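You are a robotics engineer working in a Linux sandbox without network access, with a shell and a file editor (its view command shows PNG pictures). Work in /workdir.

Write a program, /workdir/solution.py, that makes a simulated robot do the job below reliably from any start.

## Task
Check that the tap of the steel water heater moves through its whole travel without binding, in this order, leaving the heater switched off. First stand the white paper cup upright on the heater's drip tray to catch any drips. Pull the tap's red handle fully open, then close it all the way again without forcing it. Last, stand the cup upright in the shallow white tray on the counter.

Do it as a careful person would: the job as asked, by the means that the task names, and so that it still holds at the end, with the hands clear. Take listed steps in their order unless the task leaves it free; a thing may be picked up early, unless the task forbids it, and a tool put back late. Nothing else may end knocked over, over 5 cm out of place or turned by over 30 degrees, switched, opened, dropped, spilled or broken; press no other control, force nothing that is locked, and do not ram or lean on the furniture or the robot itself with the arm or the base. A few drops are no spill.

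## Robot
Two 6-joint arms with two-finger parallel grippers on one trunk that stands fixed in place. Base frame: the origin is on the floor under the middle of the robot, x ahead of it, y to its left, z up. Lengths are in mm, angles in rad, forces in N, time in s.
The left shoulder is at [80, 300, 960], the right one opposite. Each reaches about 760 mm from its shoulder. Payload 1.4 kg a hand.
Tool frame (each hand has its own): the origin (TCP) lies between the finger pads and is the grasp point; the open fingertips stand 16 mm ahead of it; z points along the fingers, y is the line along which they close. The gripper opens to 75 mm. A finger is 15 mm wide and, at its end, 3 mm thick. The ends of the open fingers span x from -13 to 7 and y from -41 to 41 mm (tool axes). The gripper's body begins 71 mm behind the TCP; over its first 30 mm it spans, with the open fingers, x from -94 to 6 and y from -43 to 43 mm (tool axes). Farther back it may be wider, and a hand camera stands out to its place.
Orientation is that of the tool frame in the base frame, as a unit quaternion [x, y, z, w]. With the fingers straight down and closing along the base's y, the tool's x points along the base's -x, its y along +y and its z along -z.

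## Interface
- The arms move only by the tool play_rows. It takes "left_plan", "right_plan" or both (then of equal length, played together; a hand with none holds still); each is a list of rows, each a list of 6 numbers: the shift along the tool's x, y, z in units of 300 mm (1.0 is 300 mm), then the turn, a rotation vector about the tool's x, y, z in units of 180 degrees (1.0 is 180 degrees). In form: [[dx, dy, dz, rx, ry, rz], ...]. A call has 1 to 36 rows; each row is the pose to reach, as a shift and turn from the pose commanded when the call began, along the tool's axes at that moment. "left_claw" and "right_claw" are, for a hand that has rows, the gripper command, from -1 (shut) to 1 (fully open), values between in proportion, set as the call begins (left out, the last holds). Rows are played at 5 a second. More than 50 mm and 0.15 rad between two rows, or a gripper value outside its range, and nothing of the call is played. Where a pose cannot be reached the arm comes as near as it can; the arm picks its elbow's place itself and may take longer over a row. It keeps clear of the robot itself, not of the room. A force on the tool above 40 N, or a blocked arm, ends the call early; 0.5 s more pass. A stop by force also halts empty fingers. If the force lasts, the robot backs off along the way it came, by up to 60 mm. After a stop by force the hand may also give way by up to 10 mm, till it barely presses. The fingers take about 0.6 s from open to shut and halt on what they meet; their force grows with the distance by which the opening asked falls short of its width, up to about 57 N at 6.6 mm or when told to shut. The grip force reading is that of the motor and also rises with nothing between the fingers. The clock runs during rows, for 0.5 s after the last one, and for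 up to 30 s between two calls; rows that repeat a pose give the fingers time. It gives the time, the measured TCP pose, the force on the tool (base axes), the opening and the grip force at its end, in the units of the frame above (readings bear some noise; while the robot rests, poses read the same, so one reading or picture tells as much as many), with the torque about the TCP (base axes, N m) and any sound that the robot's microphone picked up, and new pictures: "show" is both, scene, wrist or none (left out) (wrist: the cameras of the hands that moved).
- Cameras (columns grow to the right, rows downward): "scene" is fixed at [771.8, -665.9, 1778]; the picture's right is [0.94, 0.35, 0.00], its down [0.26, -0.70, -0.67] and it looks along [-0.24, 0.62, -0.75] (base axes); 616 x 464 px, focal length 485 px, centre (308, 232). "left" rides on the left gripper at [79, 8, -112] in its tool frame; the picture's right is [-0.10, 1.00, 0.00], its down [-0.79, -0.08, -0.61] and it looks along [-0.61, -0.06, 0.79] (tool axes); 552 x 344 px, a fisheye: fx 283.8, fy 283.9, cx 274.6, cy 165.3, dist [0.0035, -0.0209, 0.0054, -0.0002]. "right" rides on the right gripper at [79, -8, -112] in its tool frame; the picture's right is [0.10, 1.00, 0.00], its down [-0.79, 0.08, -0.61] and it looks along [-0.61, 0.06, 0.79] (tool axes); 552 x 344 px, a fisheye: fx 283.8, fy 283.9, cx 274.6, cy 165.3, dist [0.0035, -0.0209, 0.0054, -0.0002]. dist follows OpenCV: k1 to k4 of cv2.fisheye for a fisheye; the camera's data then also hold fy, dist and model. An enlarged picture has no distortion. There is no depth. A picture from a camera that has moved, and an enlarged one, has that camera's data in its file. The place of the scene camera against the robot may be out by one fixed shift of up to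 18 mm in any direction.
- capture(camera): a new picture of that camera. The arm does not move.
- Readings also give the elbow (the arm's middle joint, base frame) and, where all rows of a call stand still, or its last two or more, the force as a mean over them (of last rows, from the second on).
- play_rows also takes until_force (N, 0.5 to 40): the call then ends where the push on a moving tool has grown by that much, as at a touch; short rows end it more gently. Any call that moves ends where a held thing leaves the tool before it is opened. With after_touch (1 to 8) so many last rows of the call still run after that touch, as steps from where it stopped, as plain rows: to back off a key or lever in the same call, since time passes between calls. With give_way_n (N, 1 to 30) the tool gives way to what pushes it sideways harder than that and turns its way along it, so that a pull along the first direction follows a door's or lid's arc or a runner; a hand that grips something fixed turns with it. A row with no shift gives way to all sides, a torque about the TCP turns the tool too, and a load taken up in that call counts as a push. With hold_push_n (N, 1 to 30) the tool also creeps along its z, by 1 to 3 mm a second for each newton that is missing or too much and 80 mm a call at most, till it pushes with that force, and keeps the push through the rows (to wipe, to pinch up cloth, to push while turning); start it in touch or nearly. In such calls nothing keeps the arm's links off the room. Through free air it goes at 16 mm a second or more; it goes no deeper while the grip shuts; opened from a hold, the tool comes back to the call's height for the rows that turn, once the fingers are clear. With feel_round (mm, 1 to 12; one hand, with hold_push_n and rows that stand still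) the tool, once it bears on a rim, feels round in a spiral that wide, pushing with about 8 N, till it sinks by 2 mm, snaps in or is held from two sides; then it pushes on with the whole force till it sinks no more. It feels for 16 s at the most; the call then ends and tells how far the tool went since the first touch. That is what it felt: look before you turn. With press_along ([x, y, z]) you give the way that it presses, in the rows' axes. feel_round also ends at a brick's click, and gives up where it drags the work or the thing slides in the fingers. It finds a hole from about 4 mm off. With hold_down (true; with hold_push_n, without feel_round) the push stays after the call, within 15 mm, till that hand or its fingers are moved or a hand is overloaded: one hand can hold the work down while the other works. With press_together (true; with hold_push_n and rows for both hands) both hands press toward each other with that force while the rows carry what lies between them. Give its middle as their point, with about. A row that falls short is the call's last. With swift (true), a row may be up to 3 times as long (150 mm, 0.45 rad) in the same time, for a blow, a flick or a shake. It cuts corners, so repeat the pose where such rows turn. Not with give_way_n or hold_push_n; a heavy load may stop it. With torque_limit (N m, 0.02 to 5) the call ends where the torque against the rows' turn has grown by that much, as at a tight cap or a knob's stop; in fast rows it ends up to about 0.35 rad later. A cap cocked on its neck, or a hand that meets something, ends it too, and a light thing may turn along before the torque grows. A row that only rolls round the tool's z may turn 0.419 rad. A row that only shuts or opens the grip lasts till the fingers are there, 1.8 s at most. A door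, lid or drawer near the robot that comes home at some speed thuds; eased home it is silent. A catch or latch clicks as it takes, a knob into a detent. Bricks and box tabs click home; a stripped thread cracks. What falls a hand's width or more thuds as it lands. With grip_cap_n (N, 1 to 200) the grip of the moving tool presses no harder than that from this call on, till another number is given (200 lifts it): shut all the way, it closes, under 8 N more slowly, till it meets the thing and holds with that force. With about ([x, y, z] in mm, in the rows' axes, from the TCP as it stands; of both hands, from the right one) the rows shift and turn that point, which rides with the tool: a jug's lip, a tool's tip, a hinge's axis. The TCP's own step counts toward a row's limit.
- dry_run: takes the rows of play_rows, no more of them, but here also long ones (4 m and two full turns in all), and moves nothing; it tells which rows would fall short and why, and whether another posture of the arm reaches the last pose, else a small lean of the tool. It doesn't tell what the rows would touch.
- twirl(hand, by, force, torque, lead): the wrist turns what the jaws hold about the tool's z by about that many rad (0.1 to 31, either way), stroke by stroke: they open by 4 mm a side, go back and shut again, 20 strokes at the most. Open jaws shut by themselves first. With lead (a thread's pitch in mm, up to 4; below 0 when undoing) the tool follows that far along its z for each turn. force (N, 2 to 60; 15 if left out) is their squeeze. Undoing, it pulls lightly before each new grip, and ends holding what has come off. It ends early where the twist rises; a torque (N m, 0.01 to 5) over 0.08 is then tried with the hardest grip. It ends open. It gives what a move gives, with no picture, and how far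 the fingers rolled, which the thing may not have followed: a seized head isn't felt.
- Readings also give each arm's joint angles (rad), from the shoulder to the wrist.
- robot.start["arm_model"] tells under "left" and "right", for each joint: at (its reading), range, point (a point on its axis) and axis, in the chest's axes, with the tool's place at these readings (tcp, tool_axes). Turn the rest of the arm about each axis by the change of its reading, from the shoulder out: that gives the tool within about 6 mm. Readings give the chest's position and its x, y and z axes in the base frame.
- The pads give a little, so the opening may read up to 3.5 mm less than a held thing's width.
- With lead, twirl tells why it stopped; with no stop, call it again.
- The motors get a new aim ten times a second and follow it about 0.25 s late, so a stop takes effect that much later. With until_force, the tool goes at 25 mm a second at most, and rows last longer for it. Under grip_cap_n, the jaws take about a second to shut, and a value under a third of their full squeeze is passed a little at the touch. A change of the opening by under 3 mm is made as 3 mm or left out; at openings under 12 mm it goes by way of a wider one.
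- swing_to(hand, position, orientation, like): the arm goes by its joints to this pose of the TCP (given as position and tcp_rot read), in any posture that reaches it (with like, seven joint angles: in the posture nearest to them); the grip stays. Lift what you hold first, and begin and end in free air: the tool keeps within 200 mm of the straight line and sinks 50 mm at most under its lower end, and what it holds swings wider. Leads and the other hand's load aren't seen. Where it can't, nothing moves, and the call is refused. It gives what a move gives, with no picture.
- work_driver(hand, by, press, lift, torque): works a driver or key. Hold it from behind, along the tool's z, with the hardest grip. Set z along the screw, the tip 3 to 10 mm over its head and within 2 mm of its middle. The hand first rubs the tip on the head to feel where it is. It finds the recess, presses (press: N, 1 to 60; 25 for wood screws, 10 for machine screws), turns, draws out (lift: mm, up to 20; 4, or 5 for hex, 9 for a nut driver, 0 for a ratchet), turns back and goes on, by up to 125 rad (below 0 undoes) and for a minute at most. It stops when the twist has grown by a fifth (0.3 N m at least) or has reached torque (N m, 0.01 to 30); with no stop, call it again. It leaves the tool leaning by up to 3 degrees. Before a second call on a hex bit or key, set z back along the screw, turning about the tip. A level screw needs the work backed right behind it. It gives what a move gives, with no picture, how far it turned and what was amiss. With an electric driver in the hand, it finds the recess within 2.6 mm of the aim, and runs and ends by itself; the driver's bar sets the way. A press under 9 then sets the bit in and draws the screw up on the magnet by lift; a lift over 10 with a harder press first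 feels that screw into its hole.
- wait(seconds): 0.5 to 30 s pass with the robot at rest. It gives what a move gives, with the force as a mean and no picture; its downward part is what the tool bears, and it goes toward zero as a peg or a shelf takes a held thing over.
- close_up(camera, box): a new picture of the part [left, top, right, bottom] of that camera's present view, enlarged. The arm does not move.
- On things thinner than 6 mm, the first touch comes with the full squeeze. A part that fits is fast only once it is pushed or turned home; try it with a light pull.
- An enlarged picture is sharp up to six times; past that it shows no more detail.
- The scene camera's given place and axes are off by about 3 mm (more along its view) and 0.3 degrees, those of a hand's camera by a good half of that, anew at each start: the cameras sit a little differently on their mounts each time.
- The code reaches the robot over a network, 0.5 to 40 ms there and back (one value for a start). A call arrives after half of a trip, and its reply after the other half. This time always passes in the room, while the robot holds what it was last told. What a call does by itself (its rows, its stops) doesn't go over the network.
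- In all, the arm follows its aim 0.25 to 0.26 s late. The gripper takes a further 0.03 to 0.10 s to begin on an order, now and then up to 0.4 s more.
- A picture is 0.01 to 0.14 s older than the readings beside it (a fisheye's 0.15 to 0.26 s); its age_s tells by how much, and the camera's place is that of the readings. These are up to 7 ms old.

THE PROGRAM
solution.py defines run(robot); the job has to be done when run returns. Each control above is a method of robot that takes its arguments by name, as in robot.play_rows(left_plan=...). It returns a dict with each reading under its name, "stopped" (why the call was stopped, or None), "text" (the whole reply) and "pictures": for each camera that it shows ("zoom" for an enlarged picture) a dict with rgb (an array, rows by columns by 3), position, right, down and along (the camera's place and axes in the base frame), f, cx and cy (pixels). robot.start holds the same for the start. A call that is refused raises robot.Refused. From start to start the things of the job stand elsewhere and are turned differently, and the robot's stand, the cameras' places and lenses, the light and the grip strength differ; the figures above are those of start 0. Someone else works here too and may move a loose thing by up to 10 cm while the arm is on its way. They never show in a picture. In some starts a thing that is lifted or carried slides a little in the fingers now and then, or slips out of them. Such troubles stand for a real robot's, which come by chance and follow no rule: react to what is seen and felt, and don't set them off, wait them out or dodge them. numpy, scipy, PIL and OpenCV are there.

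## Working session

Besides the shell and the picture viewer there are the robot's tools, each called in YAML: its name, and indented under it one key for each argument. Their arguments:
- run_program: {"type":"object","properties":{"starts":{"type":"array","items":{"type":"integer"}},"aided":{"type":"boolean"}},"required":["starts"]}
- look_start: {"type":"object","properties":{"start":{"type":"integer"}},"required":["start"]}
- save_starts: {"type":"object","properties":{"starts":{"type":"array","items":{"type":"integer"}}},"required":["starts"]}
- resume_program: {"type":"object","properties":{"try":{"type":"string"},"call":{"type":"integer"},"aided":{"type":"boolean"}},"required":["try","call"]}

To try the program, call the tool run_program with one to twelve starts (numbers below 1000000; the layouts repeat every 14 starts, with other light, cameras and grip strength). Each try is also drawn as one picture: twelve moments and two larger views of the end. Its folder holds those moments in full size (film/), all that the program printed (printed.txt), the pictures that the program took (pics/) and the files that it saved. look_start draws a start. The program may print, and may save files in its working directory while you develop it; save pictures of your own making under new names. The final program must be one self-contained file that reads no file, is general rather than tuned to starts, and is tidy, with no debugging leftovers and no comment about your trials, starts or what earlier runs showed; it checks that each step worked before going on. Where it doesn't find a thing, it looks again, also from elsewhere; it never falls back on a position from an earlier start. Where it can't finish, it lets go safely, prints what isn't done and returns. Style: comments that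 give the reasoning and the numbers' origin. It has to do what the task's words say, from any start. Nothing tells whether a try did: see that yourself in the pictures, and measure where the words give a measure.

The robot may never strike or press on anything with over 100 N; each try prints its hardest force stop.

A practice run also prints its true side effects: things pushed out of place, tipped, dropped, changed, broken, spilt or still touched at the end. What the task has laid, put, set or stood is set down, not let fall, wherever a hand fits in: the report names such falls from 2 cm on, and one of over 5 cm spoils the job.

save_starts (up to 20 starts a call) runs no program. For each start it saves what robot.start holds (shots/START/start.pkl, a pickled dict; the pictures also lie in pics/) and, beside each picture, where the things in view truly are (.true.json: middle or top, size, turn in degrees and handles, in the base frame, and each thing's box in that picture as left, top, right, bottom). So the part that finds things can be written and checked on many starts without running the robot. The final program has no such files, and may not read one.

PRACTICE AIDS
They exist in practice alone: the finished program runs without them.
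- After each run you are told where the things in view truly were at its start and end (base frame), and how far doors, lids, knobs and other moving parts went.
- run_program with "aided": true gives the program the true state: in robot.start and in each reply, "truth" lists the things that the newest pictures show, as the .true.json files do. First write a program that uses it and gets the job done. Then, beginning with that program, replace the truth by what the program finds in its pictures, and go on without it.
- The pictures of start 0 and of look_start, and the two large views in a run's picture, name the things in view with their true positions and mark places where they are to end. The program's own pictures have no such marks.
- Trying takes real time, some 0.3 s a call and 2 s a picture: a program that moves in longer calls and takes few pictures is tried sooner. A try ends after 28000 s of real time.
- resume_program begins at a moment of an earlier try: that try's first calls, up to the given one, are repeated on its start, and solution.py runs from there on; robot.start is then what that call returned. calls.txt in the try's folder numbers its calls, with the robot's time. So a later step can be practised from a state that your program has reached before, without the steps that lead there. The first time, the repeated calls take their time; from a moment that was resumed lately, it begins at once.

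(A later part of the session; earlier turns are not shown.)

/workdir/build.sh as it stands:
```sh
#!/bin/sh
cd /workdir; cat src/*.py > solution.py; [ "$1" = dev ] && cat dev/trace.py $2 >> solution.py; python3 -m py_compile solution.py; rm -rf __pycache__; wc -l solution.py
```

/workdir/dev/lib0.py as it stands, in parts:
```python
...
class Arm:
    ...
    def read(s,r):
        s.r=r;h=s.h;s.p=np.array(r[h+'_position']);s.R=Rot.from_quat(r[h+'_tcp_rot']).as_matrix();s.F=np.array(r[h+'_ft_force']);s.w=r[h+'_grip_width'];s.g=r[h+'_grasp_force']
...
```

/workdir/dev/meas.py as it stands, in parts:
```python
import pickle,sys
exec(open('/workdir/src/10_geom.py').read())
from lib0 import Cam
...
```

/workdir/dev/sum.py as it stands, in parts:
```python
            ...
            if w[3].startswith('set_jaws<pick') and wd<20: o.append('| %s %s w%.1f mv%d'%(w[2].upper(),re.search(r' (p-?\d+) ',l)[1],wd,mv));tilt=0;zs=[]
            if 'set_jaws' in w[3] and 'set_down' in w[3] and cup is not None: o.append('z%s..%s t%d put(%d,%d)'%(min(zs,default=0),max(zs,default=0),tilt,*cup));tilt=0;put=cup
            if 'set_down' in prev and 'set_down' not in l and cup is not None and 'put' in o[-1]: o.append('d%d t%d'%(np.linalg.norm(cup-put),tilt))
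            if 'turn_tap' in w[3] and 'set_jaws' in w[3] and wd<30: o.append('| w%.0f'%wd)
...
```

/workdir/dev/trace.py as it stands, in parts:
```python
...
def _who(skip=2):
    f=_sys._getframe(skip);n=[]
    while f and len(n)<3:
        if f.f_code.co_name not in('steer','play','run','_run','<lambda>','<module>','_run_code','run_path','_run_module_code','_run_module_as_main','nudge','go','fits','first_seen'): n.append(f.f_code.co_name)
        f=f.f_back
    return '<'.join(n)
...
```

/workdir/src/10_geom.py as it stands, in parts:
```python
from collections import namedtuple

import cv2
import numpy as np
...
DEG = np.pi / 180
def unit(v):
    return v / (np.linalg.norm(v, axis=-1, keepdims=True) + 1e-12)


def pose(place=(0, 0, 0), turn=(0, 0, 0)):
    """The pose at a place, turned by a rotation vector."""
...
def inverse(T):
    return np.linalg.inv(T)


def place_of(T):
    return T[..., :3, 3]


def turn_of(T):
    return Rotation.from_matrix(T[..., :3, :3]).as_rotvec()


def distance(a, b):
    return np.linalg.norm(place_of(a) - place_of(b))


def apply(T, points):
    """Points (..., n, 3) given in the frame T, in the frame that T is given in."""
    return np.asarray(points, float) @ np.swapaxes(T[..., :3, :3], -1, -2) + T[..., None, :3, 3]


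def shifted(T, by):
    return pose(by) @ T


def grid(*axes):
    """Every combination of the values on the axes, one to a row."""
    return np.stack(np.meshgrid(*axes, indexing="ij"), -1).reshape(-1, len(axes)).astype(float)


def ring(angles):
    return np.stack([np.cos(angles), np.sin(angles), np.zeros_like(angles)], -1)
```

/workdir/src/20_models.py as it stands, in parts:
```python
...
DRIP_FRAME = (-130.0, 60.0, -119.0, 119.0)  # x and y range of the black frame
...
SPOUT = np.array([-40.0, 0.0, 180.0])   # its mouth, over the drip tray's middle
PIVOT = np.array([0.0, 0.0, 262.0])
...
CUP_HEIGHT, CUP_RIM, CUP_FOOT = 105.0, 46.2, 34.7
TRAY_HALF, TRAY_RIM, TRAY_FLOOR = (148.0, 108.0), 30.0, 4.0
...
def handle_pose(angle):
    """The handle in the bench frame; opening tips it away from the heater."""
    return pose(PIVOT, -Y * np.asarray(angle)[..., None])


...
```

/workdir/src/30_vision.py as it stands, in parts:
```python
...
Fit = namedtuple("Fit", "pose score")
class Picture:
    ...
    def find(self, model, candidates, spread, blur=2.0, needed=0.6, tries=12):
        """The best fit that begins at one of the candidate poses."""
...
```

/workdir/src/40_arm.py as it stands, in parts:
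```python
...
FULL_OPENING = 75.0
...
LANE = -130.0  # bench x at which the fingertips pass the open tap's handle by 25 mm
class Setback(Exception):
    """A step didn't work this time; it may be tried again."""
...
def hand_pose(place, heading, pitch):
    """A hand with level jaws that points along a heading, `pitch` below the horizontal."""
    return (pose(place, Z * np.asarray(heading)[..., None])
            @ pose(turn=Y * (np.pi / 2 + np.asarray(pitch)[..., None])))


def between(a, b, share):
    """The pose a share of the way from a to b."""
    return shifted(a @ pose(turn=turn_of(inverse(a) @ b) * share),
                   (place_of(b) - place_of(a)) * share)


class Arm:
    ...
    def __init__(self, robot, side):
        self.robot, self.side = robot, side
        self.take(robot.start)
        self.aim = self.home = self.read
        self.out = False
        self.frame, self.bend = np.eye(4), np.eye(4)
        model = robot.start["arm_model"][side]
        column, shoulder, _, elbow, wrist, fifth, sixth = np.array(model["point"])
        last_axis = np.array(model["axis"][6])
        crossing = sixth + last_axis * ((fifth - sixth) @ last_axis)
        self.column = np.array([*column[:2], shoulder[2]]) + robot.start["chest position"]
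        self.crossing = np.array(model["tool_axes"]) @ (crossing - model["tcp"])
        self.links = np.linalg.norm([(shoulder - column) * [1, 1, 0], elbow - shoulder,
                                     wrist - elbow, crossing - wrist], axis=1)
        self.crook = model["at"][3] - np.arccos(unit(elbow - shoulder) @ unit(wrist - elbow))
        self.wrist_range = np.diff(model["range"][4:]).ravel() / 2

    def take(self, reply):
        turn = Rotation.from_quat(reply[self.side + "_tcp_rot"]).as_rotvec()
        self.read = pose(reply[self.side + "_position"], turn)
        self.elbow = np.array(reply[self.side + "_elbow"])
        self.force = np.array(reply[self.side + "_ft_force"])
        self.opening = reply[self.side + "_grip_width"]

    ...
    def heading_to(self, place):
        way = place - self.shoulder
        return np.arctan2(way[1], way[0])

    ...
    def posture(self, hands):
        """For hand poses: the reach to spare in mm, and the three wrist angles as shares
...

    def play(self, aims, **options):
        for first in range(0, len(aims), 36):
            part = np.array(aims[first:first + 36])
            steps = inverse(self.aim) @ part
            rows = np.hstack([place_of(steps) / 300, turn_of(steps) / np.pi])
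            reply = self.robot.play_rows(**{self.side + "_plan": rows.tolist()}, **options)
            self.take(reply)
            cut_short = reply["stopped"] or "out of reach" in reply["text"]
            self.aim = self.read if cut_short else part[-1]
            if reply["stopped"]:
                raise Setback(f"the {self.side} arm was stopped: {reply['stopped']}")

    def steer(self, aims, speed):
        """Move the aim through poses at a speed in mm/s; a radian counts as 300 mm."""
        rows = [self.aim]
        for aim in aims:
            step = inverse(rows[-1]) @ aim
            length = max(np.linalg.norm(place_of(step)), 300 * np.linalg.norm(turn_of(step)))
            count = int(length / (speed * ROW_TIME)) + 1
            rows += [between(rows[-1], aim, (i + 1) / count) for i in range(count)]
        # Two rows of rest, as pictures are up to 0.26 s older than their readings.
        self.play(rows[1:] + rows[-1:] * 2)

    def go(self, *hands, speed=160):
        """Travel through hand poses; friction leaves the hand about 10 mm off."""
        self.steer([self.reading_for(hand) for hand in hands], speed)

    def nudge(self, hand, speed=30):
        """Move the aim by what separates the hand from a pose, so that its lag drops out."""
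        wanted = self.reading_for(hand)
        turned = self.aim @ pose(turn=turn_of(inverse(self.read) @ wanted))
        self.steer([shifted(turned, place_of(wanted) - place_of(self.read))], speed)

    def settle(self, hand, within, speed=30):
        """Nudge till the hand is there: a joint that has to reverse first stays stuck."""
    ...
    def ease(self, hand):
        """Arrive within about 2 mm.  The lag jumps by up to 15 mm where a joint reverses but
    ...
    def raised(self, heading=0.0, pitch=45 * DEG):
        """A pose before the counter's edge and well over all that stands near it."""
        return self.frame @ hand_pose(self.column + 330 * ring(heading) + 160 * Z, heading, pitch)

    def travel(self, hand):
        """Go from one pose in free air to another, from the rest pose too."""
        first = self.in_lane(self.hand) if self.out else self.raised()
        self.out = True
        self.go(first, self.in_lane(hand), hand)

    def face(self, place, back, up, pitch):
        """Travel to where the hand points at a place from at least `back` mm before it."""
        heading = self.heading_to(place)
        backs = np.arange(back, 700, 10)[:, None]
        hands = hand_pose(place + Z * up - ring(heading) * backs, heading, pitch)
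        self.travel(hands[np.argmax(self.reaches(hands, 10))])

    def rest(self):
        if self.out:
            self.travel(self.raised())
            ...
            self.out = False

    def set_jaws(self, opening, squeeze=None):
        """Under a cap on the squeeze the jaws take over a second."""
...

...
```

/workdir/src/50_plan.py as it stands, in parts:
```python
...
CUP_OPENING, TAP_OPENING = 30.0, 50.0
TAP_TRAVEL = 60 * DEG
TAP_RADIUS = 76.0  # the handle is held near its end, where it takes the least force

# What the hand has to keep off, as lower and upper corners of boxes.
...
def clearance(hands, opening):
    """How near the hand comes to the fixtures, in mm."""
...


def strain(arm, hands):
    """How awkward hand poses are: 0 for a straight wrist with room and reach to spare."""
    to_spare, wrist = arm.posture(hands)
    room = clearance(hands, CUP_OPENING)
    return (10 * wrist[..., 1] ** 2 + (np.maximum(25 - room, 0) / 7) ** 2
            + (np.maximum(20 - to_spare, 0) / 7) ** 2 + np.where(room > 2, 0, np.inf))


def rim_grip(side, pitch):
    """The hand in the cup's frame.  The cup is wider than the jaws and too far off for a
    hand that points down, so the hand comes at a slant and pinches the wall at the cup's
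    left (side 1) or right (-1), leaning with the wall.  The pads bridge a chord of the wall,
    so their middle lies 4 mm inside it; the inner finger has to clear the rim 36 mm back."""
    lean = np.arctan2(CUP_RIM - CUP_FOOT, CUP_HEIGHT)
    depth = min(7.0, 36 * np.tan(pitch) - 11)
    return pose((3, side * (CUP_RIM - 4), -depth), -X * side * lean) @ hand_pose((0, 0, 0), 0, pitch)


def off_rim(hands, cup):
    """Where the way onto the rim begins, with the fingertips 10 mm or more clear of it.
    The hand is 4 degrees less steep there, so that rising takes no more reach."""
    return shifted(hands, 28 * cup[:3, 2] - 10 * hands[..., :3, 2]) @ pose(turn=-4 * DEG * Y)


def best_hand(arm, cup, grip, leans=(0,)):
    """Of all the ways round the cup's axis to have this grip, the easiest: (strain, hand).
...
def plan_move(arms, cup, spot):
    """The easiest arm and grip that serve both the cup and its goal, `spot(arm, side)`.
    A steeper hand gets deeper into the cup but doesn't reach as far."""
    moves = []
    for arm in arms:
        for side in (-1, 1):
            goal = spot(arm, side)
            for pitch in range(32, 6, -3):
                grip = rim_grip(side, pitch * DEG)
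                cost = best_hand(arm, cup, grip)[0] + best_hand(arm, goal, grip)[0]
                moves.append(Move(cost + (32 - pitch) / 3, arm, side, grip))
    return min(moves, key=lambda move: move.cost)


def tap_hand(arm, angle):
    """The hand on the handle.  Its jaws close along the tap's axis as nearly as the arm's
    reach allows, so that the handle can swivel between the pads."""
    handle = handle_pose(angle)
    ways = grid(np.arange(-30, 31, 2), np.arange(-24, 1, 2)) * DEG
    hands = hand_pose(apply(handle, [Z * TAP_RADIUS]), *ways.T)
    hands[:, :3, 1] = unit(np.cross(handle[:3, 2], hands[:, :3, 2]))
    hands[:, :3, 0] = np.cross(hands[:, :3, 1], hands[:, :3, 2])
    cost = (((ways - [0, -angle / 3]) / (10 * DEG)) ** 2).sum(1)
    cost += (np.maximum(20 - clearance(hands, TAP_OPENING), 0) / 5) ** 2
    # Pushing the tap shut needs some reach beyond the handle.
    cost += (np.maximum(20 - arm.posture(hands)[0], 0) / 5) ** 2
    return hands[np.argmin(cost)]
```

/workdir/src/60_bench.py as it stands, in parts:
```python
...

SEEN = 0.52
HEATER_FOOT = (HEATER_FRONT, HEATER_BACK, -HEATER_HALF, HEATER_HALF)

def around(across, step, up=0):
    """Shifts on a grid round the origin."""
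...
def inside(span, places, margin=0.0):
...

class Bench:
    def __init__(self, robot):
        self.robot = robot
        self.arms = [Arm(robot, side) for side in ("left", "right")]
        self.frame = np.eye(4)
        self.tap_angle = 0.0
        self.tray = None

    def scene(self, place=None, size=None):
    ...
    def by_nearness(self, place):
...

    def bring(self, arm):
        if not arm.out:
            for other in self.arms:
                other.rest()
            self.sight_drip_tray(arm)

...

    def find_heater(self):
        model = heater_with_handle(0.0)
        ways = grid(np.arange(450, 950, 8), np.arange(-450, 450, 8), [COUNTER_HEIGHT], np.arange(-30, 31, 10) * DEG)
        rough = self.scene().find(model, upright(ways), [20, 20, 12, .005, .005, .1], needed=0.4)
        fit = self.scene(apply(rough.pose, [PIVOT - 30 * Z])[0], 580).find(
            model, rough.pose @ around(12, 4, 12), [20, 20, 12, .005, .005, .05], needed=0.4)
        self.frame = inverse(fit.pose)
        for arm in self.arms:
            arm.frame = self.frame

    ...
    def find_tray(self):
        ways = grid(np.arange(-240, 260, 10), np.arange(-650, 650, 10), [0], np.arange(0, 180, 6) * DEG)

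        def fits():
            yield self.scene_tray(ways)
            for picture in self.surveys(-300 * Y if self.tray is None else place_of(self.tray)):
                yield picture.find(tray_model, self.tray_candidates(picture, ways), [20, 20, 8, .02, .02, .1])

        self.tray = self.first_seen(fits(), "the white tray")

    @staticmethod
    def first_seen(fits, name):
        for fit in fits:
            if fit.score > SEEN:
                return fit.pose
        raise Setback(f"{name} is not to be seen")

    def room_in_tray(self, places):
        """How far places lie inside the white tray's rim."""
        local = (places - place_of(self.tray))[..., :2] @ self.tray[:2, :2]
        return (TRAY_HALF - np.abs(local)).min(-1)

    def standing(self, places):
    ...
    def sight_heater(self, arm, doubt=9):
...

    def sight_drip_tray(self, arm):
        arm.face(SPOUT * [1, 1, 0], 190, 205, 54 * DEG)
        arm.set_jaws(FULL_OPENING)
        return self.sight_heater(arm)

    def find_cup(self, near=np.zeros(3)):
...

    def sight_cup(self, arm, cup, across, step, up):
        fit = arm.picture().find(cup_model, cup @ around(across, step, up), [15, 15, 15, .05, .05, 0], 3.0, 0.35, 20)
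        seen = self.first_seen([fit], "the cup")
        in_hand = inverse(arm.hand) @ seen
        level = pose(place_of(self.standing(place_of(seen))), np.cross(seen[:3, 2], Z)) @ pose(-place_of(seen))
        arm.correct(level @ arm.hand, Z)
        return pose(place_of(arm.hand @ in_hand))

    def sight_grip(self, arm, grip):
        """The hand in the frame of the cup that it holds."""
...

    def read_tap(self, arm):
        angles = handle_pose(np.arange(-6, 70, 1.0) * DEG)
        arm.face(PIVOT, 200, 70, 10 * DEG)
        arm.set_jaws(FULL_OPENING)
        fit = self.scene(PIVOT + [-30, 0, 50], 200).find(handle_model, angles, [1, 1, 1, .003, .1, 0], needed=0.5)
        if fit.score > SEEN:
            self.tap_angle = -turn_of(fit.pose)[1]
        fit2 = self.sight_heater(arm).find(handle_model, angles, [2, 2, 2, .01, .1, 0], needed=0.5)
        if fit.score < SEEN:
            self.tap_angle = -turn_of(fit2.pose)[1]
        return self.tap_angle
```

```bash
cd /workdir && python3 - <<'E'
p='src/40_arm.py';s=open(p).read()
old=s[s.index('    def play(self'):s.index('    def steer(')]
new='''    def within_reach(self, aim):
        """The aim, drawn in if need be: after a row that falls short it would be unknown."""
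        short = max(2 - self.posture(self.frame @ aim @ self.bend)[0], 0)
        return shifted(aim, 1.1 * short * unit(self.column - apply(aim, [self.crossing])[0]))

    def play(self, aims, **options):
        for first in range(0, len(aims), 36):
            part = np.array(aims[first:first + 36])
            steps = inverse(self.aim) @ part
            rows = np.hstack([place_of(steps) / 300, turn_of(steps) / np.pi])
            reply = self.robot.play_rows(**{self.side + "_plan": rows.tolist()}, **options)
            self.take(reply)
            self.aim = part[-1]
            if reply["stopped"] or "out of reach" in reply["text"]:
                self.aim, self.aim_known = self.read, False
                raise Setback(f"the {self.side} arm stopped: {reply['stopped'] or 'out of reach'}")

    def regain_aim(self):
        """Rows are relative, so only a swing, made in free air, tells the aim again."""
        if not self.aim_known:
            self.aim, self.aim_known = self.read, True
            self.take(self.robot.swing_to(
                hand=self.side, position=place_of(self.aim).tolist(), like=self.joints,
                orientation=Rotation.from_matrix(self.aim[:3, :3]).as_quat().tolist()))

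'''
s=s.replace(old,new)
s=s.replace('''        for aim in aims:
            step = inverse(rows[-1])''','''        for aim in map(self.within_reach, aims):
            step = inverse(rows[-1])''')
s=s.replace("        self.out = False\n        self.frame","        self.aim_known, self.out = True, False\n        self.frame")
s=s.replace('''        self.elbow = np''','''        self.joints = list(reply[self.side + "_joint angles"])
        self.elbow = np''')
open(p,'w').write(s)

p='src/50_plan.py';s=open(p).read()
s=s.replace("(np.maximum(20 - to_spare, 0) / 7) ** 2","(np.maximum(16 - to_spare, 0) / 6) ** 2")
s=s.replace("cost + (32 - pitch) / 3","cost + ((32 - pitch) / 6) ** 2").replace("range(32, 6, -3)","range(32, 6, -2)")
s=s.replace("min(7.0, 36 * np.tan(pitch) - 11)","min(8.0, 39 * np.tan(pitch) - 9)").replace("rim 36 mm back","rim 39 mm back")
s=s.replace("28 * cup[:3, 2] - 10 * hands","32 * cup[:3, 2] - 4 * hands")
s=s[:s.index('def tap_hand')]+'''def tap_hand(arm, angle):
    """The hand on the handle.  It is turned alike at every angle, with the jaws closing as
    nearly along the tap's axis as the reach allows, so that the handle swivels between the
    pads.  The shut tap is farthest off: pointing up gains reach, but brings the camera
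    nearer to the spout."""
    ways = grid(np.arange(-30, 31, 2), np.arange(-24, 1)) * DEG
    shut, now = apply(handle_pose([0, angle]), [Z * TAP_RADIUS])[:, 0]
    hands = hand_pose(shut, *ways.T) @ pose(-TAP_CONTACT)
    cost = ((ways[:, 0] / (4 * DEG)) ** 2
            + (np.maximum(22 - clearance(hands, TAP_OPENING), 0) / 5) ** 2
            + (np.maximum(22 - arm.posture(hands)[0], 0) / 5) ** 2)
    return shifted(hands[np.argmin(cost)], now - shut)
'''
s=s.replace('''TAP_RADIUS = 76.0  # the handle is held near its end, where it takes the least force
''','''# The pads bear on the handle's thick outer end, where it also takes the least force.
# In the tool that point lies in the middle of the fingers' width, 13 mm from their ends.
TAP_RADIUS, TAP_CONTACT = 88.0, np.array([-9.0, 0.0, 3.0])
''')
open(p,'w').write(s)

p='src/60_bench.py';s=open(p).read()
s=s.replace("SEEN = 0.52\n","SURE, LIKELY = 0.58, 0.48\n")
old=s[s.index('    @staticmethod\n    def first_seen'):s.index('    def room_in_tray')]
s=s.replace(old,'').replace('self.first_seen','best_seen')
s=s.replace('class Bench:','''def best_seen(fits, name):
    """The pose of the first sure fit, or else of the best likely one."""
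    best = Fit(None, LIKELY)
    for fit in fits:
        best = max(best, fit, key=lambda one: one.score)
        if best.score > SURE:
            break
    if best.pose is None:
        raise Setback(f"{name} is not to be seen")
    return best.pose


class Bench:''')
old=s[s.index('    def bring('):s.index('    def find_heater')]
s=s.replace(old,'''    def rest_arms(self, but=None):
        for arm in self.arms:
            if arm is not but:
                arm.rest()

    def bring(self, arm):
        self.rest_arms(but=arm)
        arm.face(SPOUT * [1, 1, 0], 190, 205, 54 * DEG)
        arm.set_jaws(FULL_OPENING)
        return self.sight_heater(arm)

    def surveys(self, place):
        for arm in sorted(self.by_nearness(place), key=lambda arm: not arm.out):
            yield self.bring(arm)
            for heading in (0, 25, -25):
                arm.travel(arm.raised(heading * DEG, 57 * DEG))
                yield arm.picture(wide=True)

''')
old=s[s.index('    def sight_drip_tray('):s.index('    def sight_cup(')]
s=s.replace(old,'''    def find_cup(self):
        places = grid(np.arange(-260, 300, 5), np.arange(-650, 700, 5), [0])
        everywhere = self.standing(places[~inside(HEATER_FOOT, places, 30)])

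        def by_scene():
            self.rest_arms()
            rough = self.scene().find(cup_model, everywhere, [20, 20, 2, .005, .005, 0])
            yield self.scene(place_of(rough.pose) - 50 * Z, 260).find(cup_model, rough.pose @ around(15, 3), [20, 20, 3, .005, .005, 0])

        by_hand = (picture.find(cup_model, everywhere, [20, 20, 6, .03, .03, 0], 3.0)
                   for picture in self.surveys(place_of(self.cup)))
        looks = (by_hand, by_scene()) if any(arm.out for arm in self.arms) else (by_scene(), by_hand)
        self.cup = self.standing(place_of(best_seen(chain(*looks), "the cup")))
        return self.cup

''')
s=s.replace("        self.tray = None\n","        self.cup, self.tray = np.eye(4), None\n",1)
s=s[:s.index('    def read_tap')]+'''    def read_tap(self, arm):
        angles = handle_pose(np.arange(-6, 70, 1.0) * DEG)

        def fits():
            for _ in range(2):
                yield self.scene(PIVOT + [-30, 0, 50], 200).find(handle_model, angles, [1, 1, 1, .003, .1, 0], needed=0.8)
                self.rest_arms()
            self.bring(arm)
            arm.face(PIVOT, 200, 70, 10 * DEG)
            yield self.sight_heater(arm).find(handle_model, angles, [1, 1, 1, .01, .1, 0])

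        self.tap_angle = -turn_of(best_seen(fits(), "the tap's handle"))[1]
        return self.tap_angle
'''
open(p,'w').write(s)
p='src/10_geom.py';s=open(p).read()
s=s.replace("import namedtuple\n","import namedtuple\nfrom itertools import chain\n")
open(p,'w').write(s)
p='dev/trace.py';s=open(p).read()
s=s.replace("'first_seen'","'best_seen','<genexpr>','by_scene','persist'")
open(p,'w').write(s)
E
cat > src/70_job.py <<'E'


# ----------------------------------------------------------------------------
# The job
# ----------------------------------------------------------------------------

CUP_SQUEEZE = 10.0
CARRY_HEIGHT = 48.0
TRIES = 6


def ahead_of(hand):
    return unit(hand[:3, 2] * [1, 1, 0])


def backed_out(hand):
    return shifted(hand, -ahead_of(hand) * max(hand[0, 3] - LANE, 0) / max(ahead_of(hand)[0], 0.5))


class Job:
    def __init__(self, robot):
        self.robot = robot
        self.bench = Bench(robot)
        self.grip = None

    def under_spout(self, arm, side):
        heading = arm.heading_to(SPOUT)
        return self.bench.standing(SPOUT - 8 * ring(heading) + 6 * side * ring(heading + np.pi / 2))

    def in_tray(self, arm, side):
        bench = self.bench
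        places = apply(bench.tray, grid(np.arange(-80, 81, 5), np.arange(-40, 41, 5), [0]))
        far = np.linalg.norm((places - arm.shoulder)[:, :2], axis=1) - 630
        cost = ((TRAY_HALF[1] - bench.room_in_tray(places)) / 20) ** 2 + (np.maximum(far, 0) / 25) ** 2
        cost += (np.linalg.norm(places - place_of(bench.tray), axis=1) / 100) ** 2
        return bench.standing(places[np.argmin(cost)])

    def between_arms(self):
        bench = self.bench
        places = grid(np.arange(-190, 0, 5), np.arange(-400, 400, 5), [0])
        places = places[~inside(DRIP_FRAME, places, 55)]
        if bench.tray is not None:
            places = places[bench.room_in_tray(places) < -60]
        far = np.max([np.linalg.norm(places - arm.shoulder, axis=1) for arm in bench.arms], axis=0)
        return bench.standing(places[np.argmin(far)])

    def holding(self, arm, cup):
        hand = best_hand(arm, cup, self.grip, np.arange(-18, 19, 2))[1]
        if hand is None:
            raise Setback("the cup's place is out of reach")
        return hand

    def pick(self, arm, grip):
        bench = self.bench
        cup = bench.cup
        hand = best_hand(arm, cup, grip)[1]
        arm.set_jaws(CUP_OPENING)
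        arm.go(shifted(off_rim(hand, cup), 10 * Z - 30 * hand[:3, 2]), speed=100)
        bench.cup = bench.sight_cup(arm, cup, 24, 3, 15)
        hand = shifted(hand, place_of(bench.cup) - place_of(cup))
        arm.settle(off_rim(hand, cup), 9, 50)
        arm.ease(hand)
        arm.set_jaws(0, CUP_SQUEEZE)
        if arm.opening < 1:
            raise Setback("the fingers missed the cup's wall")
        self.grip = grip
        arm.settle(off_rim(arm.hand, cup), 10)

    def carry(self, arm, goal):
        self.grip = self.bench.sight_grip(arm, self.grip)
        last = self.holding(arm, goal)
        first, last = (shifted(hand, Z * (CARRY_HEIGHT + CUP_HEIGHT - (hand @ inverse(self.grip))[2, 3]))
                       for hand in (arm.hand, shifted(last, -8 * ahead_of(last))))
        for stop in (backed_out(first), backed_out(last), last):
            start = arm.hand
            count = int((distance(start, stop) + 64) / 70)
            for i in range(count):
                hand = between(start, stop, (i + 1) / count)
                hand[2, 3] = stop[2, 3]
                arm.settle(hand, 12, 80)

    def set_down(self, arm, goal):
        self.grip = self.bench.sight_grip(arm, self.grip)
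        hand = self.holding(arm, goal)
        arm.ease(shifted(hand, 8 * Z))
        self.lower(arm, hand[2, 3] - 25)
        if arm.hand[2, 3] > hand[2, 3] + 16:
            raise Setback("the cup meets something above its place")
        self.withdraw(arm)

    def lower(self, arm, lowest):
        pressed = 0
        while pressed < 10 and arm.hand[2, 3] > lowest:
            before = arm.hand[2, 3]
            arm.nudge(shifted(arm.hand, -5 * Z), 20)
            sunk = before - arm.hand[2, 3]
            pressed = pressed + 5 - sunk if sunk < 2.5 else 0
        arm.nudge(shifted(arm.hand, pressed * Z), 30)

    def withdraw(self, arm):
        self.grip = None
        arm.set_jaws(max(arm.opening, CUP_OPENING - 4))
        arm.settle(shifted(off_rim(arm.hand, np.eye(4)), 4 * Z), 10)
        arm.nudge(shifted(arm.hand, 20 * Z - 70 * ahead_of(arm.hand)), 100)

    def move_cup(self, spot):
        bench = self.bench
        move = plan_move(bench.arms, bench.cup, spot)
        halfway = self.between_arms()
        first_leg = plan_move(bench.arms, bench.cup, lambda arm, side: halfway)
        if first_leg.cost + plan_move(bench.arms, halfway, spot).cost + 12 < move.cost:
            move, spot = first_leg, lambda arm, side: halfway
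        arm = move.arm
        bench.bring(arm)
        arm.face(place_of(bench.cup), 130, 90, 40 * DEG)
        bench.cup = bench.sight_cup(arm, bench.cup, 120, 6, 24)
        move = plan_move([arm], bench.cup, spot)
        if np.isinf(move.cost):
            raise Setback("the cup is out of reach")
        self.pick(arm, move.grip)
        goal = spot(arm, move.side)
        self.carry(arm, goal)
        self.set_down(arm, goal)

    def turn_tap(self, arm, goal, effort):
        bench = self.bench
        way = np.sign(goal - bench.tap_angle)
        hand = tap_hand(arm, bench.tap_angle)
        if not arm.out:
            bench.bring(arm)
        arm.face(PIVOT, 200, 70, 10 * DEG)
        arm.set_jaws(FULL_OPENING)
        bench.sight_heater(arm)
        arm.set_jaws(TAP_OPENING)
        arm.go(shifted(hand, -70 * ahead_of(hand)))
        bench.sight_heater(arm, 4.5)
        arm.ease(hand)
        arm.set_jaws(0, 15 + 5 * effort)
        if not 14 < arm.opening < 28:
            raise Setback("the fingers missed the tap's handle")

        def hand_angle():
            x, _, z = apply(arm.hand, [TAP_CONTACT])[0] - PIVOT
            return np.arctan2(-x, z)

        pressed = 0
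        for _ in range(40):
            angle = hand_angle()
            to_go = way * (goal - angle)
            if to_go < -18 * DEG or pressed > (5 + 2 * effort) * (1 if to_go < 10 * DEG else 3):
                break
            step = 12 if to_go > 14 * DEG else 3
            along = handle_pose(angle + way * step / 2 / TAP_RADIUS)[:3, 0] * -way
            arm.nudge(shifted(arm.hand, step * along))
            moved = way * (hand_angle() - angle) * TAP_RADIUS
            pressed = pressed + step - moved if moved < 0.5 * step else 0
        bench.tap_angle = np.clip(hand_angle(), 0, TAP_TRAVEL)
        arm.steer([arm.read], 60)
        arm.set_jaws(TAP_OPENING)
        arm.go(shifted(arm.hand, -70 * ahead_of(arm.hand)), speed=80)

    def recover(self):
        for arm in self.bench.arms:
            if arm.out:
                arm.steer([arm.read], 60)
                if self.grip is not None and arm.opening > 1:
                    try:
                        self.carry(arm, self.bench.cup)
                        self.set_down(arm, self.bench.cup)
                    except Setback:
                        self.lower(arm, CUP_HEIGHT - 30)
                        self.withdraw(arm)
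                else:
                    arm.set_jaws(min(arm.opening + 26, TAP_OPENING) if arm.opening < 25 else arm.opening)
                    self.withdraw(arm)
                arm.regain_aim()

    def persist(self, is_done, act):
        for attempt in range(TRIES + 1):
            try:
                if is_done():
                    return True
                if attempt < TRIES:
                    act(attempt)
            except Setback as setback:
                print(f"Setback: {setback}.")
                self.recover()
        return False

    def run(self):
        bench = self.bench
        bench.find_heater()
        arm = bench.by_nearness(PIVOT)[0]

        def cup_under_spout():
            return np.linalg.norm((place_of(bench.find_cup()) - SPOUT)[:2]) < 28

        def cup_in_tray():
            bench.rest_arms()
            bench.find_tray()
            return bench.room_in_tray(place_of(bench.find_cup())) > CUP_FOOT

        steps = [
            ("stand the cup on the drip tray", cup_under_spout, lambda attempt: self.move_cup(self.under_spout)),
            ("open the tap", lambda: bench.read_tap(arm) > TAP_TRAVEL - 1.5 * DEG, lambda attempt: self.turn_tap(arm, TAP_TRAVEL, attempt)),
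            ("close the tap", lambda: bench.read_tap(arm) < 1.2 * DEG, lambda attempt: self.turn_tap(arm, 0, attempt)),
            ("stand the cup in the white tray", cup_in_tray, lambda attempt: self.move_cup(self.in_tray)),
        ]
        for name, is_done, act in steps:
            if not self.persist(is_done, act):
                print("Not done:", name)
                break
        bench.rest_arms()


def run(robot):
    Job(robot).run()
E
sed -i "s/if 'set_jaws' in w\[3\] and 'set_down' in w\[3\]/if 'set_jaws' in w[3] and 'withdraw' in w[3]/; s/if 'set_down' in prev and 'set_down' not in l/if 'withdraw' in prev and 'withdraw' not in l/" dev/sum.py; ./build.sh dev
```

```text
1134 solution.py
```

run_program:
  starts: [2,3,4,7,8,13]
  aided: true

```text
start 2: the program ran to its end; ended at 269 s after 177 calls; force stops 0; side effects: none; picture: runs/009_start2/film.png
truly, at the start (base frame, mm): paper cup middle [591.0, 303.0, 913.0], turned -141.0 degrees; hot water drip tray top [660.0, 120.0, 884.0], turned -90.0 degrees; hot water tap middle [700.0, 120.0, 1182.0], turned to 0.0 degrees (shut 0.0, open 60.0); tasting tray top [618.0, -290.0, 864.0], turned 171.0 degrees; tasting tray middle [618.0, -290.0, 875.0], turned 171.0 degrees; noodle boiler power switch middle [487.0, -635.0, 920.0], turned to 0.0 degrees (shut 0.0, open 90.0); tasting bowl middle [629.0, 294.0, 515.0], turned -88.0 degrees; sauce cupboard door middle [479.0, -151.0, 471.0], turned to 0.0 degrees (shut 0.0, open 105.0)
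truly, at the end (base frame, mm): paper cup middle [546.0, -246.0, 917.0], turned 165.0 degrees; hot water drip tray top [660.0, 120.0, 884.0], turned -90.0 degrees; hot water tap middle [700.0, 120.0, 1182.0], turned to -0.0 degrees (shut 0.0, open 60.0); tasting tray top [618.0, -290.0, 864.0], turned 171.0 degrees; tasting tray middle [618.0, -290.0, 875.0], turned 171.0 degrees; noodle boiler power switch middle [487.0, -635.0, 920.0], turned to 0.0 degrees (shut 0.0, open 90.0); tasting bowl middle [629.0, 294.0, 515.0], turned -88.0 degrees; sauce cupboard door middle [479.0, -151.0, 471.0], turned to 0.0 degrees (shut 0.0, open 105.0)
truly, parts that move: hot water tap turns from 0 (shut) to 60 (open) degrees: 0 at the start, 0 to 60 on the way, -0 at the end; noodle boiler power switch turns from 0 (shut) to 90 (open) degrees: 0 at the start, 0 to 0 on the way, 0 at the end; sauce cupboard door turns from 0 (shut) to 105 (open) degrees: 0 at the start, 0 to 0 on the way, 0 at the end; instant water heater power switch turns from 0 (shut) to 90 (open) degrees: 0 at the start, 0 to 0 on the way, 0 at the end; soy sauce pump plunger slides from 0 (shut) to 13 (open) mm: -0 at the start, -0 to -0 on the way, -0 at the end; dial turns from 0 (shut) to 355 (open) degrees: 0 at the start, 0 to 0 on the way, 0 at the end
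Setback: the left arm stopped: stopped in row 3 (left hand): the held thing left the tool; the commanded pose is now the measured one.

start 3: the program ran to its end; ended at 241 s after 160 calls; force stops 0; side effects: none; picture: runs/009_start3/film.png
truly, at the start (base frame, mm): paper cup middle [694.0, 245.0, 913.0], turned -99.0 degrees; hot water drip tray top [660.0, 70.0, 884.0], turned -90.0 degrees; hot water tap middle [700.0, 70.0, 1182.0], turned to 0.0 degrees (shut 0.0, open 60.0); tasting tray top [615.0, -333.0, 864.0], turned 20.0 degrees; tasting tray middle [615.0, -333.0, 875.0], turned 20.0 degrees; sauce cupboard door middle [479.0, -201.0, 471.0], turned to 0.0 degrees (shut 0.0, open 105.0); tasting bowl middle [629.0, 244.0, 515.0], turned -88.0 degrees
truly, at the end (base frame, mm): paper cup middle [630.0, -335.0, 917.0], turned -151.0 degrees; hot water drip tray top [660.0, 70.0, 884.0], turned -90.0 degrees; hot water tap middle [700.0, 70.0, 1182.0], turned to -0.0 degrees (shut 0.0, open 60.0); tasting tray middle [615.0, -333.0, 875.0], turned 20.0 degrees; sauce cupboard door middle [479.0, -201.0, 471.0], turned to 0.0 degrees (shut 0.0, open 105.0); tasting bowl middle [629.0, 244.0, 515.0], turned -88.0 degrees
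truly, parts that move: hot water tap turns from 0 (shut) to 60 (open) degrees: 0 at the start, 0 to 60 on the way, -0 at the end; sauce cupboard door turns from 0 (shut) to 105 (open) degrees: 0 at the start, 0 to 0 on the way, 0 at the end; instant water heater power switch turns from 0 (shut) to 90 (open) degrees: 0 at the start, 0 to 0 on the way, 0 at the end; soy sauce pump plunger slides from 0 (shut) to 13 (open) mm: -0 at the start, -0 to -0 on the way, -0 at the end; dial turns from 0 (shut) to 355 (open) degrees: 0 at the start, 0 to 0 on the way, 0 at the end; noodle boiler left basket lift slides from 0 (shut) to 165 (open) mm: 0 at the start, 0 to 0 on the way, 0 at the end

start 4: the program ran to its end; ended at 262 s after 176 calls; force stops 0; side effects: none; picture: runs/009_start4/film.png
truly, at the start (base frame, mm): paper cup middle [794.0, 363.0, 913.0], turned -97.0 degrees; hot water drip tray top [660.0, 20.0, 884.0], turned -90.0 degrees; hot water tap middle [700.0, 20.0, 1182.0], turned to 0.0 degrees (shut 0.0, open 60.0); tasting tray top [768.0, -323.0, 864.0], turned -16.0 degrees; tasting tray middle [768.0, -323.0, 875.0], turned -16.0 degrees; soy sauce pump plunger middle [696.0, 540.0, 1064.0], slid to -0.0 (shut 0.0, open 13.0); sauce cupboard door middle [479.0, -251.0, 471.0], turned to 0.0 degrees (shut 0.0, open 105.0); sauce dish middle [590.0, 700.0, 874.0], turned 180.0 degrees; tasting bowl middle [628.0, 397.0, 515.0], turned -87.0 degrees
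truly, at the end (base frame, mm): paper cup middle [715.0, -319.0, 917.0], turned -161.0 degrees; hot water drip tray top [660.0, 20.0, 884.0], turned -90.0 degrees; hot water tap middle [700.0, 20.0, 1182.0], turned to 0.0 degrees (shut 0.0, open 60.0); tasting tray top [768.0, -323.0, 864.0], turned -16.0 degrees; tasting tray middle [768.0, -323.0, 875.0], turned -16.0 degrees; soy sauce pump plunger middle [696.0, 540.0, 1064.0], slid to -0.0 (shut 0.0, open 13.0); sauce cupboard door middle [479.0, -251.0, 471.0], turned to 0.0 degrees (shut 0.0, open 105.0); sauce dish middle [590.0, 700.0, 874.0], turned 180.0 degrees
truly, parts that move: hot water tap turns from 0 (shut) to 60 (open) degrees: 0 at the start, 0 to 60 on the way, 0 at the end; soy sauce pump plunger slides from 0 (shut) to 13 (open) mm: -0 at the start, -0 to -0 on the way, -0 at the end; sauce cupboard door turns from 0 (shut) to 105 (open) degrees: 0 at the start, 0 to 0 on the way, 0 at the end; instant water heater power switch turns from 0 (shut) to 90 (open) degrees: 0 at the start, 0 to 0 on the way, 0 at the end; dial turns from 0 (shut) to 355 (open) degrees: 0 at the start, 0 to 0 on the way, 0 at the end

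start 7: the program ran to its end; ended at 241 s after 160 calls; force stops 0; side effects: none; picture: runs/009_start7/film.png
truly, at the start (base frame, mm): paper cup middle [548.0, 358.0, 913.0], turned 168.0 degrees; hot water drip tray top [660.0, 120.0, 884.0], turned -90.0 degrees; hot water tap middle [700.0, 120.0, 1182.0], turned to 0.0 degrees (shut 0.0, open 60.0); tasting tray top [582.0, -242.0, 864.0], turned -37.0 degrees; tasting tray middle [582.0, -242.0, 875.0], turned -37.0 degrees; sauce dish middle [590.0, 800.0, 874.0], turned 180.0 degrees; noodle boiler power switch middle [487.0, -635.0, 920.0], turned to 0.0 degrees (shut 0.0, open 90.0)
truly, at the end (base frame, mm): paper cup middle [542.0, -173.0, 917.0], turned 130.0 degrees; hot water drip tray top [660.0, 120.0, 884.0], turned -90.0 degrees; hot water tap middle [700.0, 120.0, 1182.0], turned to 0.0 degrees (shut 0.0, open 60.0); tasting tray top [582.0, -242.0, 864.0], turned -37.0 degrees; tasting tray middle [582.0, -242.0, 875.0], turned -37.0 degrees; noodle boiler power switch middle [487.0, -635.0, 920.0], turned to 0.0 degrees (shut 0.0, open 90.0); sauce dish middle [590.0, 800.0, 874.0], turned 180.0 degrees
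truly, parts that move: hot water tap turns from 0 (shut) to 60 (open) degrees: 0 at the start, 0 to 60 on the way, 0 at the end; noodle boiler power switch turns from 0 (shut) to 90 (open) degrees: 0 at the start, 0 to 0 on the way, 0 at the end; instant water heater power switch turns from 0 (shut) to 90 (open) degrees: 0 at the start, 0 to 0 on the way, 0 at the end; soy sauce pump plunger slides from 0 (shut) to 13 (open) mm: -0 at the start, -0 to -0 on the way, -0 at the end

start 8: the program ran to its end; ended at 246 s after 161 calls; force stops 0; side effects: none; picture: runs/009_start8/film.png
truly, at the start (base frame, mm): paper cup middle [778.0, 360.0, 913.0], turned -147.0 degrees; hot water drip tray top [710.0, 120.0, 884.0], turned -90.0 degrees; hot water tap middle [750.0, 120.0, 1182.0], turned to 0.0 degrees (shut 0.0, open 60.0); tasting tray top [642.0, -258.0, 864.0], turned 167.0 degrees; tasting tray middle [642.0, -258.0, 875.0], turned 167.0 degrees; noodle boiler power switch middle [537.0, -635.0, 920.0], turned to 0.0 degrees (shut 0.0, open 90.0)
truly, at the end (base frame, mm): paper cup middle [572.0, -203.0, 917.0], turned 162.0 degrees; hot water drip tray top [710.0, 120.0, 884.0], turned -90.0 degrees; hot water tap middle [750.0, 120.0, 1182.0], turned to 0.0 degrees (shut 0.0, open 60.0); tasting tray top [642.0, -258.0, 864.0], turned 167.0 degrees; tasting tray middle [642.0, -258.0, 875.0], turned 167.0 degrees; noodle boiler power switch middle [537.0, -635.0, 920.0], turned to 0.0 degrees (shut 0.0, open 90.0)
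truly, parts that move: hot water tap turns from 0 (shut) to 60 (open) degrees: 0 at the start, 0 to 60 on the way, 0 at the end; noodle boiler power switch turns from 0 (shut) to 90 (open) degrees: 0 at the start, 0 to 0 on the way, 0 at the end; instant water heater power switch turns from 0 (shut) to 90 (open) degrees: 0 at the start, 0 to 0 on the way, 0 at the end; soy sauce pump plunger slides from 0 (shut) to 13 (open) mm: -0 at the start, -0 to -0 on the way, -0 at the end; dial turns from 0 (shut) to 355 (open) degrees: 0 at the start, 0 to 0 on the way, 0 at the end

start 13: the program ran to its end; ended at 307 s after 201 calls; force stops 0; side effects: none; picture: runs/009_start13/film.png
truly, at the start (base frame, mm): paper cup middle [676.0, 505.0, 913.0], turned -41.0 degrees; hot water drip tray top [660.0, 120.0, 884.0], turned -90.0 degrees; hot water tap middle [700.0, 120.0, 1182.0], turned to 0.0 degrees (shut 0.0, open 60.0); tasting tray top [701.0, -302.0, 864.0], turned -161.0 degrees; tasting tray middle [701.0, -302.0, 875.0], turned -161.0 degrees; sauce dish middle [590.0, 800.0, 874.0], turned 180.0 degrees; sauce cupboard door middle [479.0, -151.0, 471.0], turned to 0.0 degrees (shut 0.0, open 105.0); soy sauce pump plunger middle [696.0, 640.0, 1064.0], slid to -0.0 (shut 0.0, open 13.0)
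truly, at the end (base frame, mm): paper cup middle [710.0, -305.0, 917.0], turned -140.0 degrees; hot water drip tray top [660.0, 120.0, 884.0], turned -90.0 degrees; hot water tap middle [700.0, 120.0, 1182.0], turned to -0.0 degrees (shut 0.0, open 60.0); tasting tray middle [701.0, -302.0, 875.0], turned -161.0 degrees; sauce dish middle [590.0, 800.0, 874.0], turned 180.0 degrees; soy sauce pump plunger middle [696.0, 640.0, 1064.0], slid to -0.0 (shut 0.0, open 13.0); sauce cupboard door middle [479.0, -151.0, 471.0], turned to 0.0 degrees (shut 0.0, open 105.0)
truly, parts that move: hot water tap turns from 0 (shut) to 60 (open) degrees: 0 at the start, 0 to 60 on the way, -0 at the end; sauce cupboard door turns from 0 (shut) to 105 (open) degrees: 0 at the start, 0 to 0 on the way, 0 at the end; soy sauce pump plunger slides from 0 (shut) to 13 (open) mm: -0 at the start, -0 to -0 on the way, -0 at the end; instant water heater power switch turns from 0 (shut) to 90 (open) degrees: 0 at the start, 0 to 0 on the way, 0 at the end; dial turns from 0 (shut) to 355 (open) degrees: 0 at the start, 0 to 0 on the way, 0 at the end; noodle boiler left basket lift slides from 0 (shut) to 165 (open) mm: 0 at the start, 0 to 0 on the way, 0 at the end
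```

```bash
cd /workdir && python3 dev/sum.py 009
```

```text
Traceback (most recent call last):
  File "/workdir/dev/sum.py", line 24, in <module>
    wd=float(re.search(r' w(\S+)',l)[1])
ValueError: could not convert string to float: 'ithdraw<set_down<move_cup'
```

```bash
cd /workdir && sed -i "s/r' w(\\\\S+)'/r' w(-?\\\\d\\\\S*)'/" dev/sum.py && python3 dev/sum.py 009; grep -n -B6 -A8 SETBACK runs/009_start2/log.txt | cut -c1-150
```

```text
2: 269s | L p26 w8.1 mv4 z44..57 t4 put(-36,6) d1 t0 tap-0.3/0.0(.85) | w24 **_p<turn_tap the left arm stopped: stopped in row 3 (left hand): the held thing left the tool; the comm** !#73 stopped in row 3 (left hand): the held thing left the tool; the comman z44..57 t0 put(-37,6) tap59.7/59.7(.95) tap59.7/59.7(.95) | w23 tap-0.3/-0.0(.86) | L p18 w8.4 mv2 z45..51 t6 put(-155,-366) d1 t0 f31:find_cup.40 f32:find_cup.24 f34:find_cup.33 f35:find_cup.61
3: 239s f03:find_cup.60 | L p26 w8.6 mv2 z34..41 t16 put(-48,8) d0 t0 tap-0.0/0.0(.96) | w23 tap60.1/60.0(.96) tap60.1/60.0(.96) | w23 tap-0.0/-0.0(.96) | R p24 w8.3 mv5 z43..62 t7 put(-70,-406) d1 t0
4: 261s f03:find_cup.41 f04:find_cup.30 f06:find_cup.35 | L p19 w8.9 mv5 z45..57 t10 put(-53,15) d0 t0 tap-0.1/0.0(.92) | w23 tap59.9/60.0(.89) tap59.9/60.0(.89) | w23 tap-0.1/0.0(.92) f25:find_cup.54 f26:find_cup.61 | R p28 w7.0 mv2 z34..52 t10 put(15,-339) d0 t0
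7: 239s | L p25 w7.6 mv3 z33..45 t10 put(-37,8) d0 t0 tap0.0/0.0(.91) | w23 tap59.8/60.0(.84) tap59.8/60.0(.84) | w23 tap0.0/0.0(.89) f22:find_cup.61 | L p28 w8.1 mv2 z43..49 t9 put(-158,-293) d0 t0
8: 246s f04:find_cup.61 | L p15 w7.7 mv9 z40..53 t9 put(-42,8) d0 t0 tap-0.1/0.0(.92) | w23 tap59.9/60.0(.95) tap59.9/60.0(.95) | w23 tap-0.1/0.0(.92) f22:find_cup.58 | L p18 w7.7 mv5 z41..55 t7 put(-178,-323) d0 t0 f31:find_cup.39 f32:find_cup.26 f34:find_cup.32 f35:find_cup.61
13: 306s | L p26 w8.4 mv5 z45..57 t5 put(-32,6) d1 t0 tap-0.3/0.0(.93) | w24 tap59.8/60.0(.95) tap59.8/60.0(.95) | w23 tap-0.2/-0.0(.93) | L p28 w7.8 mv5 z44..54 t6 put(-180,-121) d0 t0 f33:sight_heater.58 | R p32 w6.5 mv1 z38..51 t4 put(10,-425) d0 t0
69-#67 101s l turn_tap h[-79 0 297] y-0 p-15 lag[2 -1 8][0 -1 -1] F[5 -1 1] w23.0 g14 TAP 57.8
70-#68 102s l turn_tap h[-80 0 296] y-0 p-15 lag[3 -0 9][0 -1 -1] F[5 -1 1] w23.0 g14 TAP 59.0
71-#69 103s l turn_tap h[-81 -0 294] y-0 p-15 lag[3 -1 10][0 -1 -1] F[7 -2 2] w23.0 g14 TAP 60.0
72-#70 104s l turn_tap h[-82 0 294] y-0 p-15 lag[4 -1 12][0 -2 -1] F[9 -2 3] w23.0 g13
73-#71 105s l turn_tap h[-83 0 292] y-0 p-15 lag[4 -1 14][0 -2 -1] F[9 -2 3] w22.4 g11
74-#72 107s l turn_tap h[-85 0 290] y-0 p-16 lag[4 -0 14][-0 -2 -1] F[7 -3 2] w20.5 g10
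75:  SETBACK _p<turn_tap the left arm stopped: stopped in row 3 (left hand): the held thing left the tool; the commanded pose is now the measured one
76-#73 109s l turn_tap h[-87 -0 272] y-0 p-13 lag[0 0 0][0 0 -0] F[0 -0 0] w0.0 g38 TAP 59.7 stopped in row 3 (left hand): the held thing left the too
77-#74 110s l recover h[-87 -0 272] y-0 p-13 lag[0 0 0][-0 0 -0] F[-0 -0 0] w0.0 g38
78-#75 111s l set_jaws<recover h[-87 0 272] y-0 p-13 lag[0 0 0][-0 0 -0] F[1 -0 -1] w25.9 g0
79-#76 112s l set_jaws<withdraw<recover h[-87 0 272] y-0 p-13 lag[0 0 0][-0 0 -0] F[-0 -0 -1] w25.9 g0
80-#77 114s l settle<withdraw<recover h[-89 -0 295] y0 p-16 lag[2 0 -13][-0 1 1] F[0 0 -2] w25.9 g0
81-#78 116s l settle<withdraw<recover h[-91 1 307] y-0 p-18 lag[2 1 -13][-0 1 1] F[-0 -0 -3] w25.9 g0
82-#79 118s l withdraw<recover h[-161 -1 342] y-1 p-19 lag[3 -1 2][0 -0 -1] F[4 -1 0] w25.9 g0
83-  f15 FIT handle_model read_tap 0.95 [ -0.2   0.1 262. ] axis [-49.5   0. ] turn [ -0.  -59.7  -0. ] 0.1s
```

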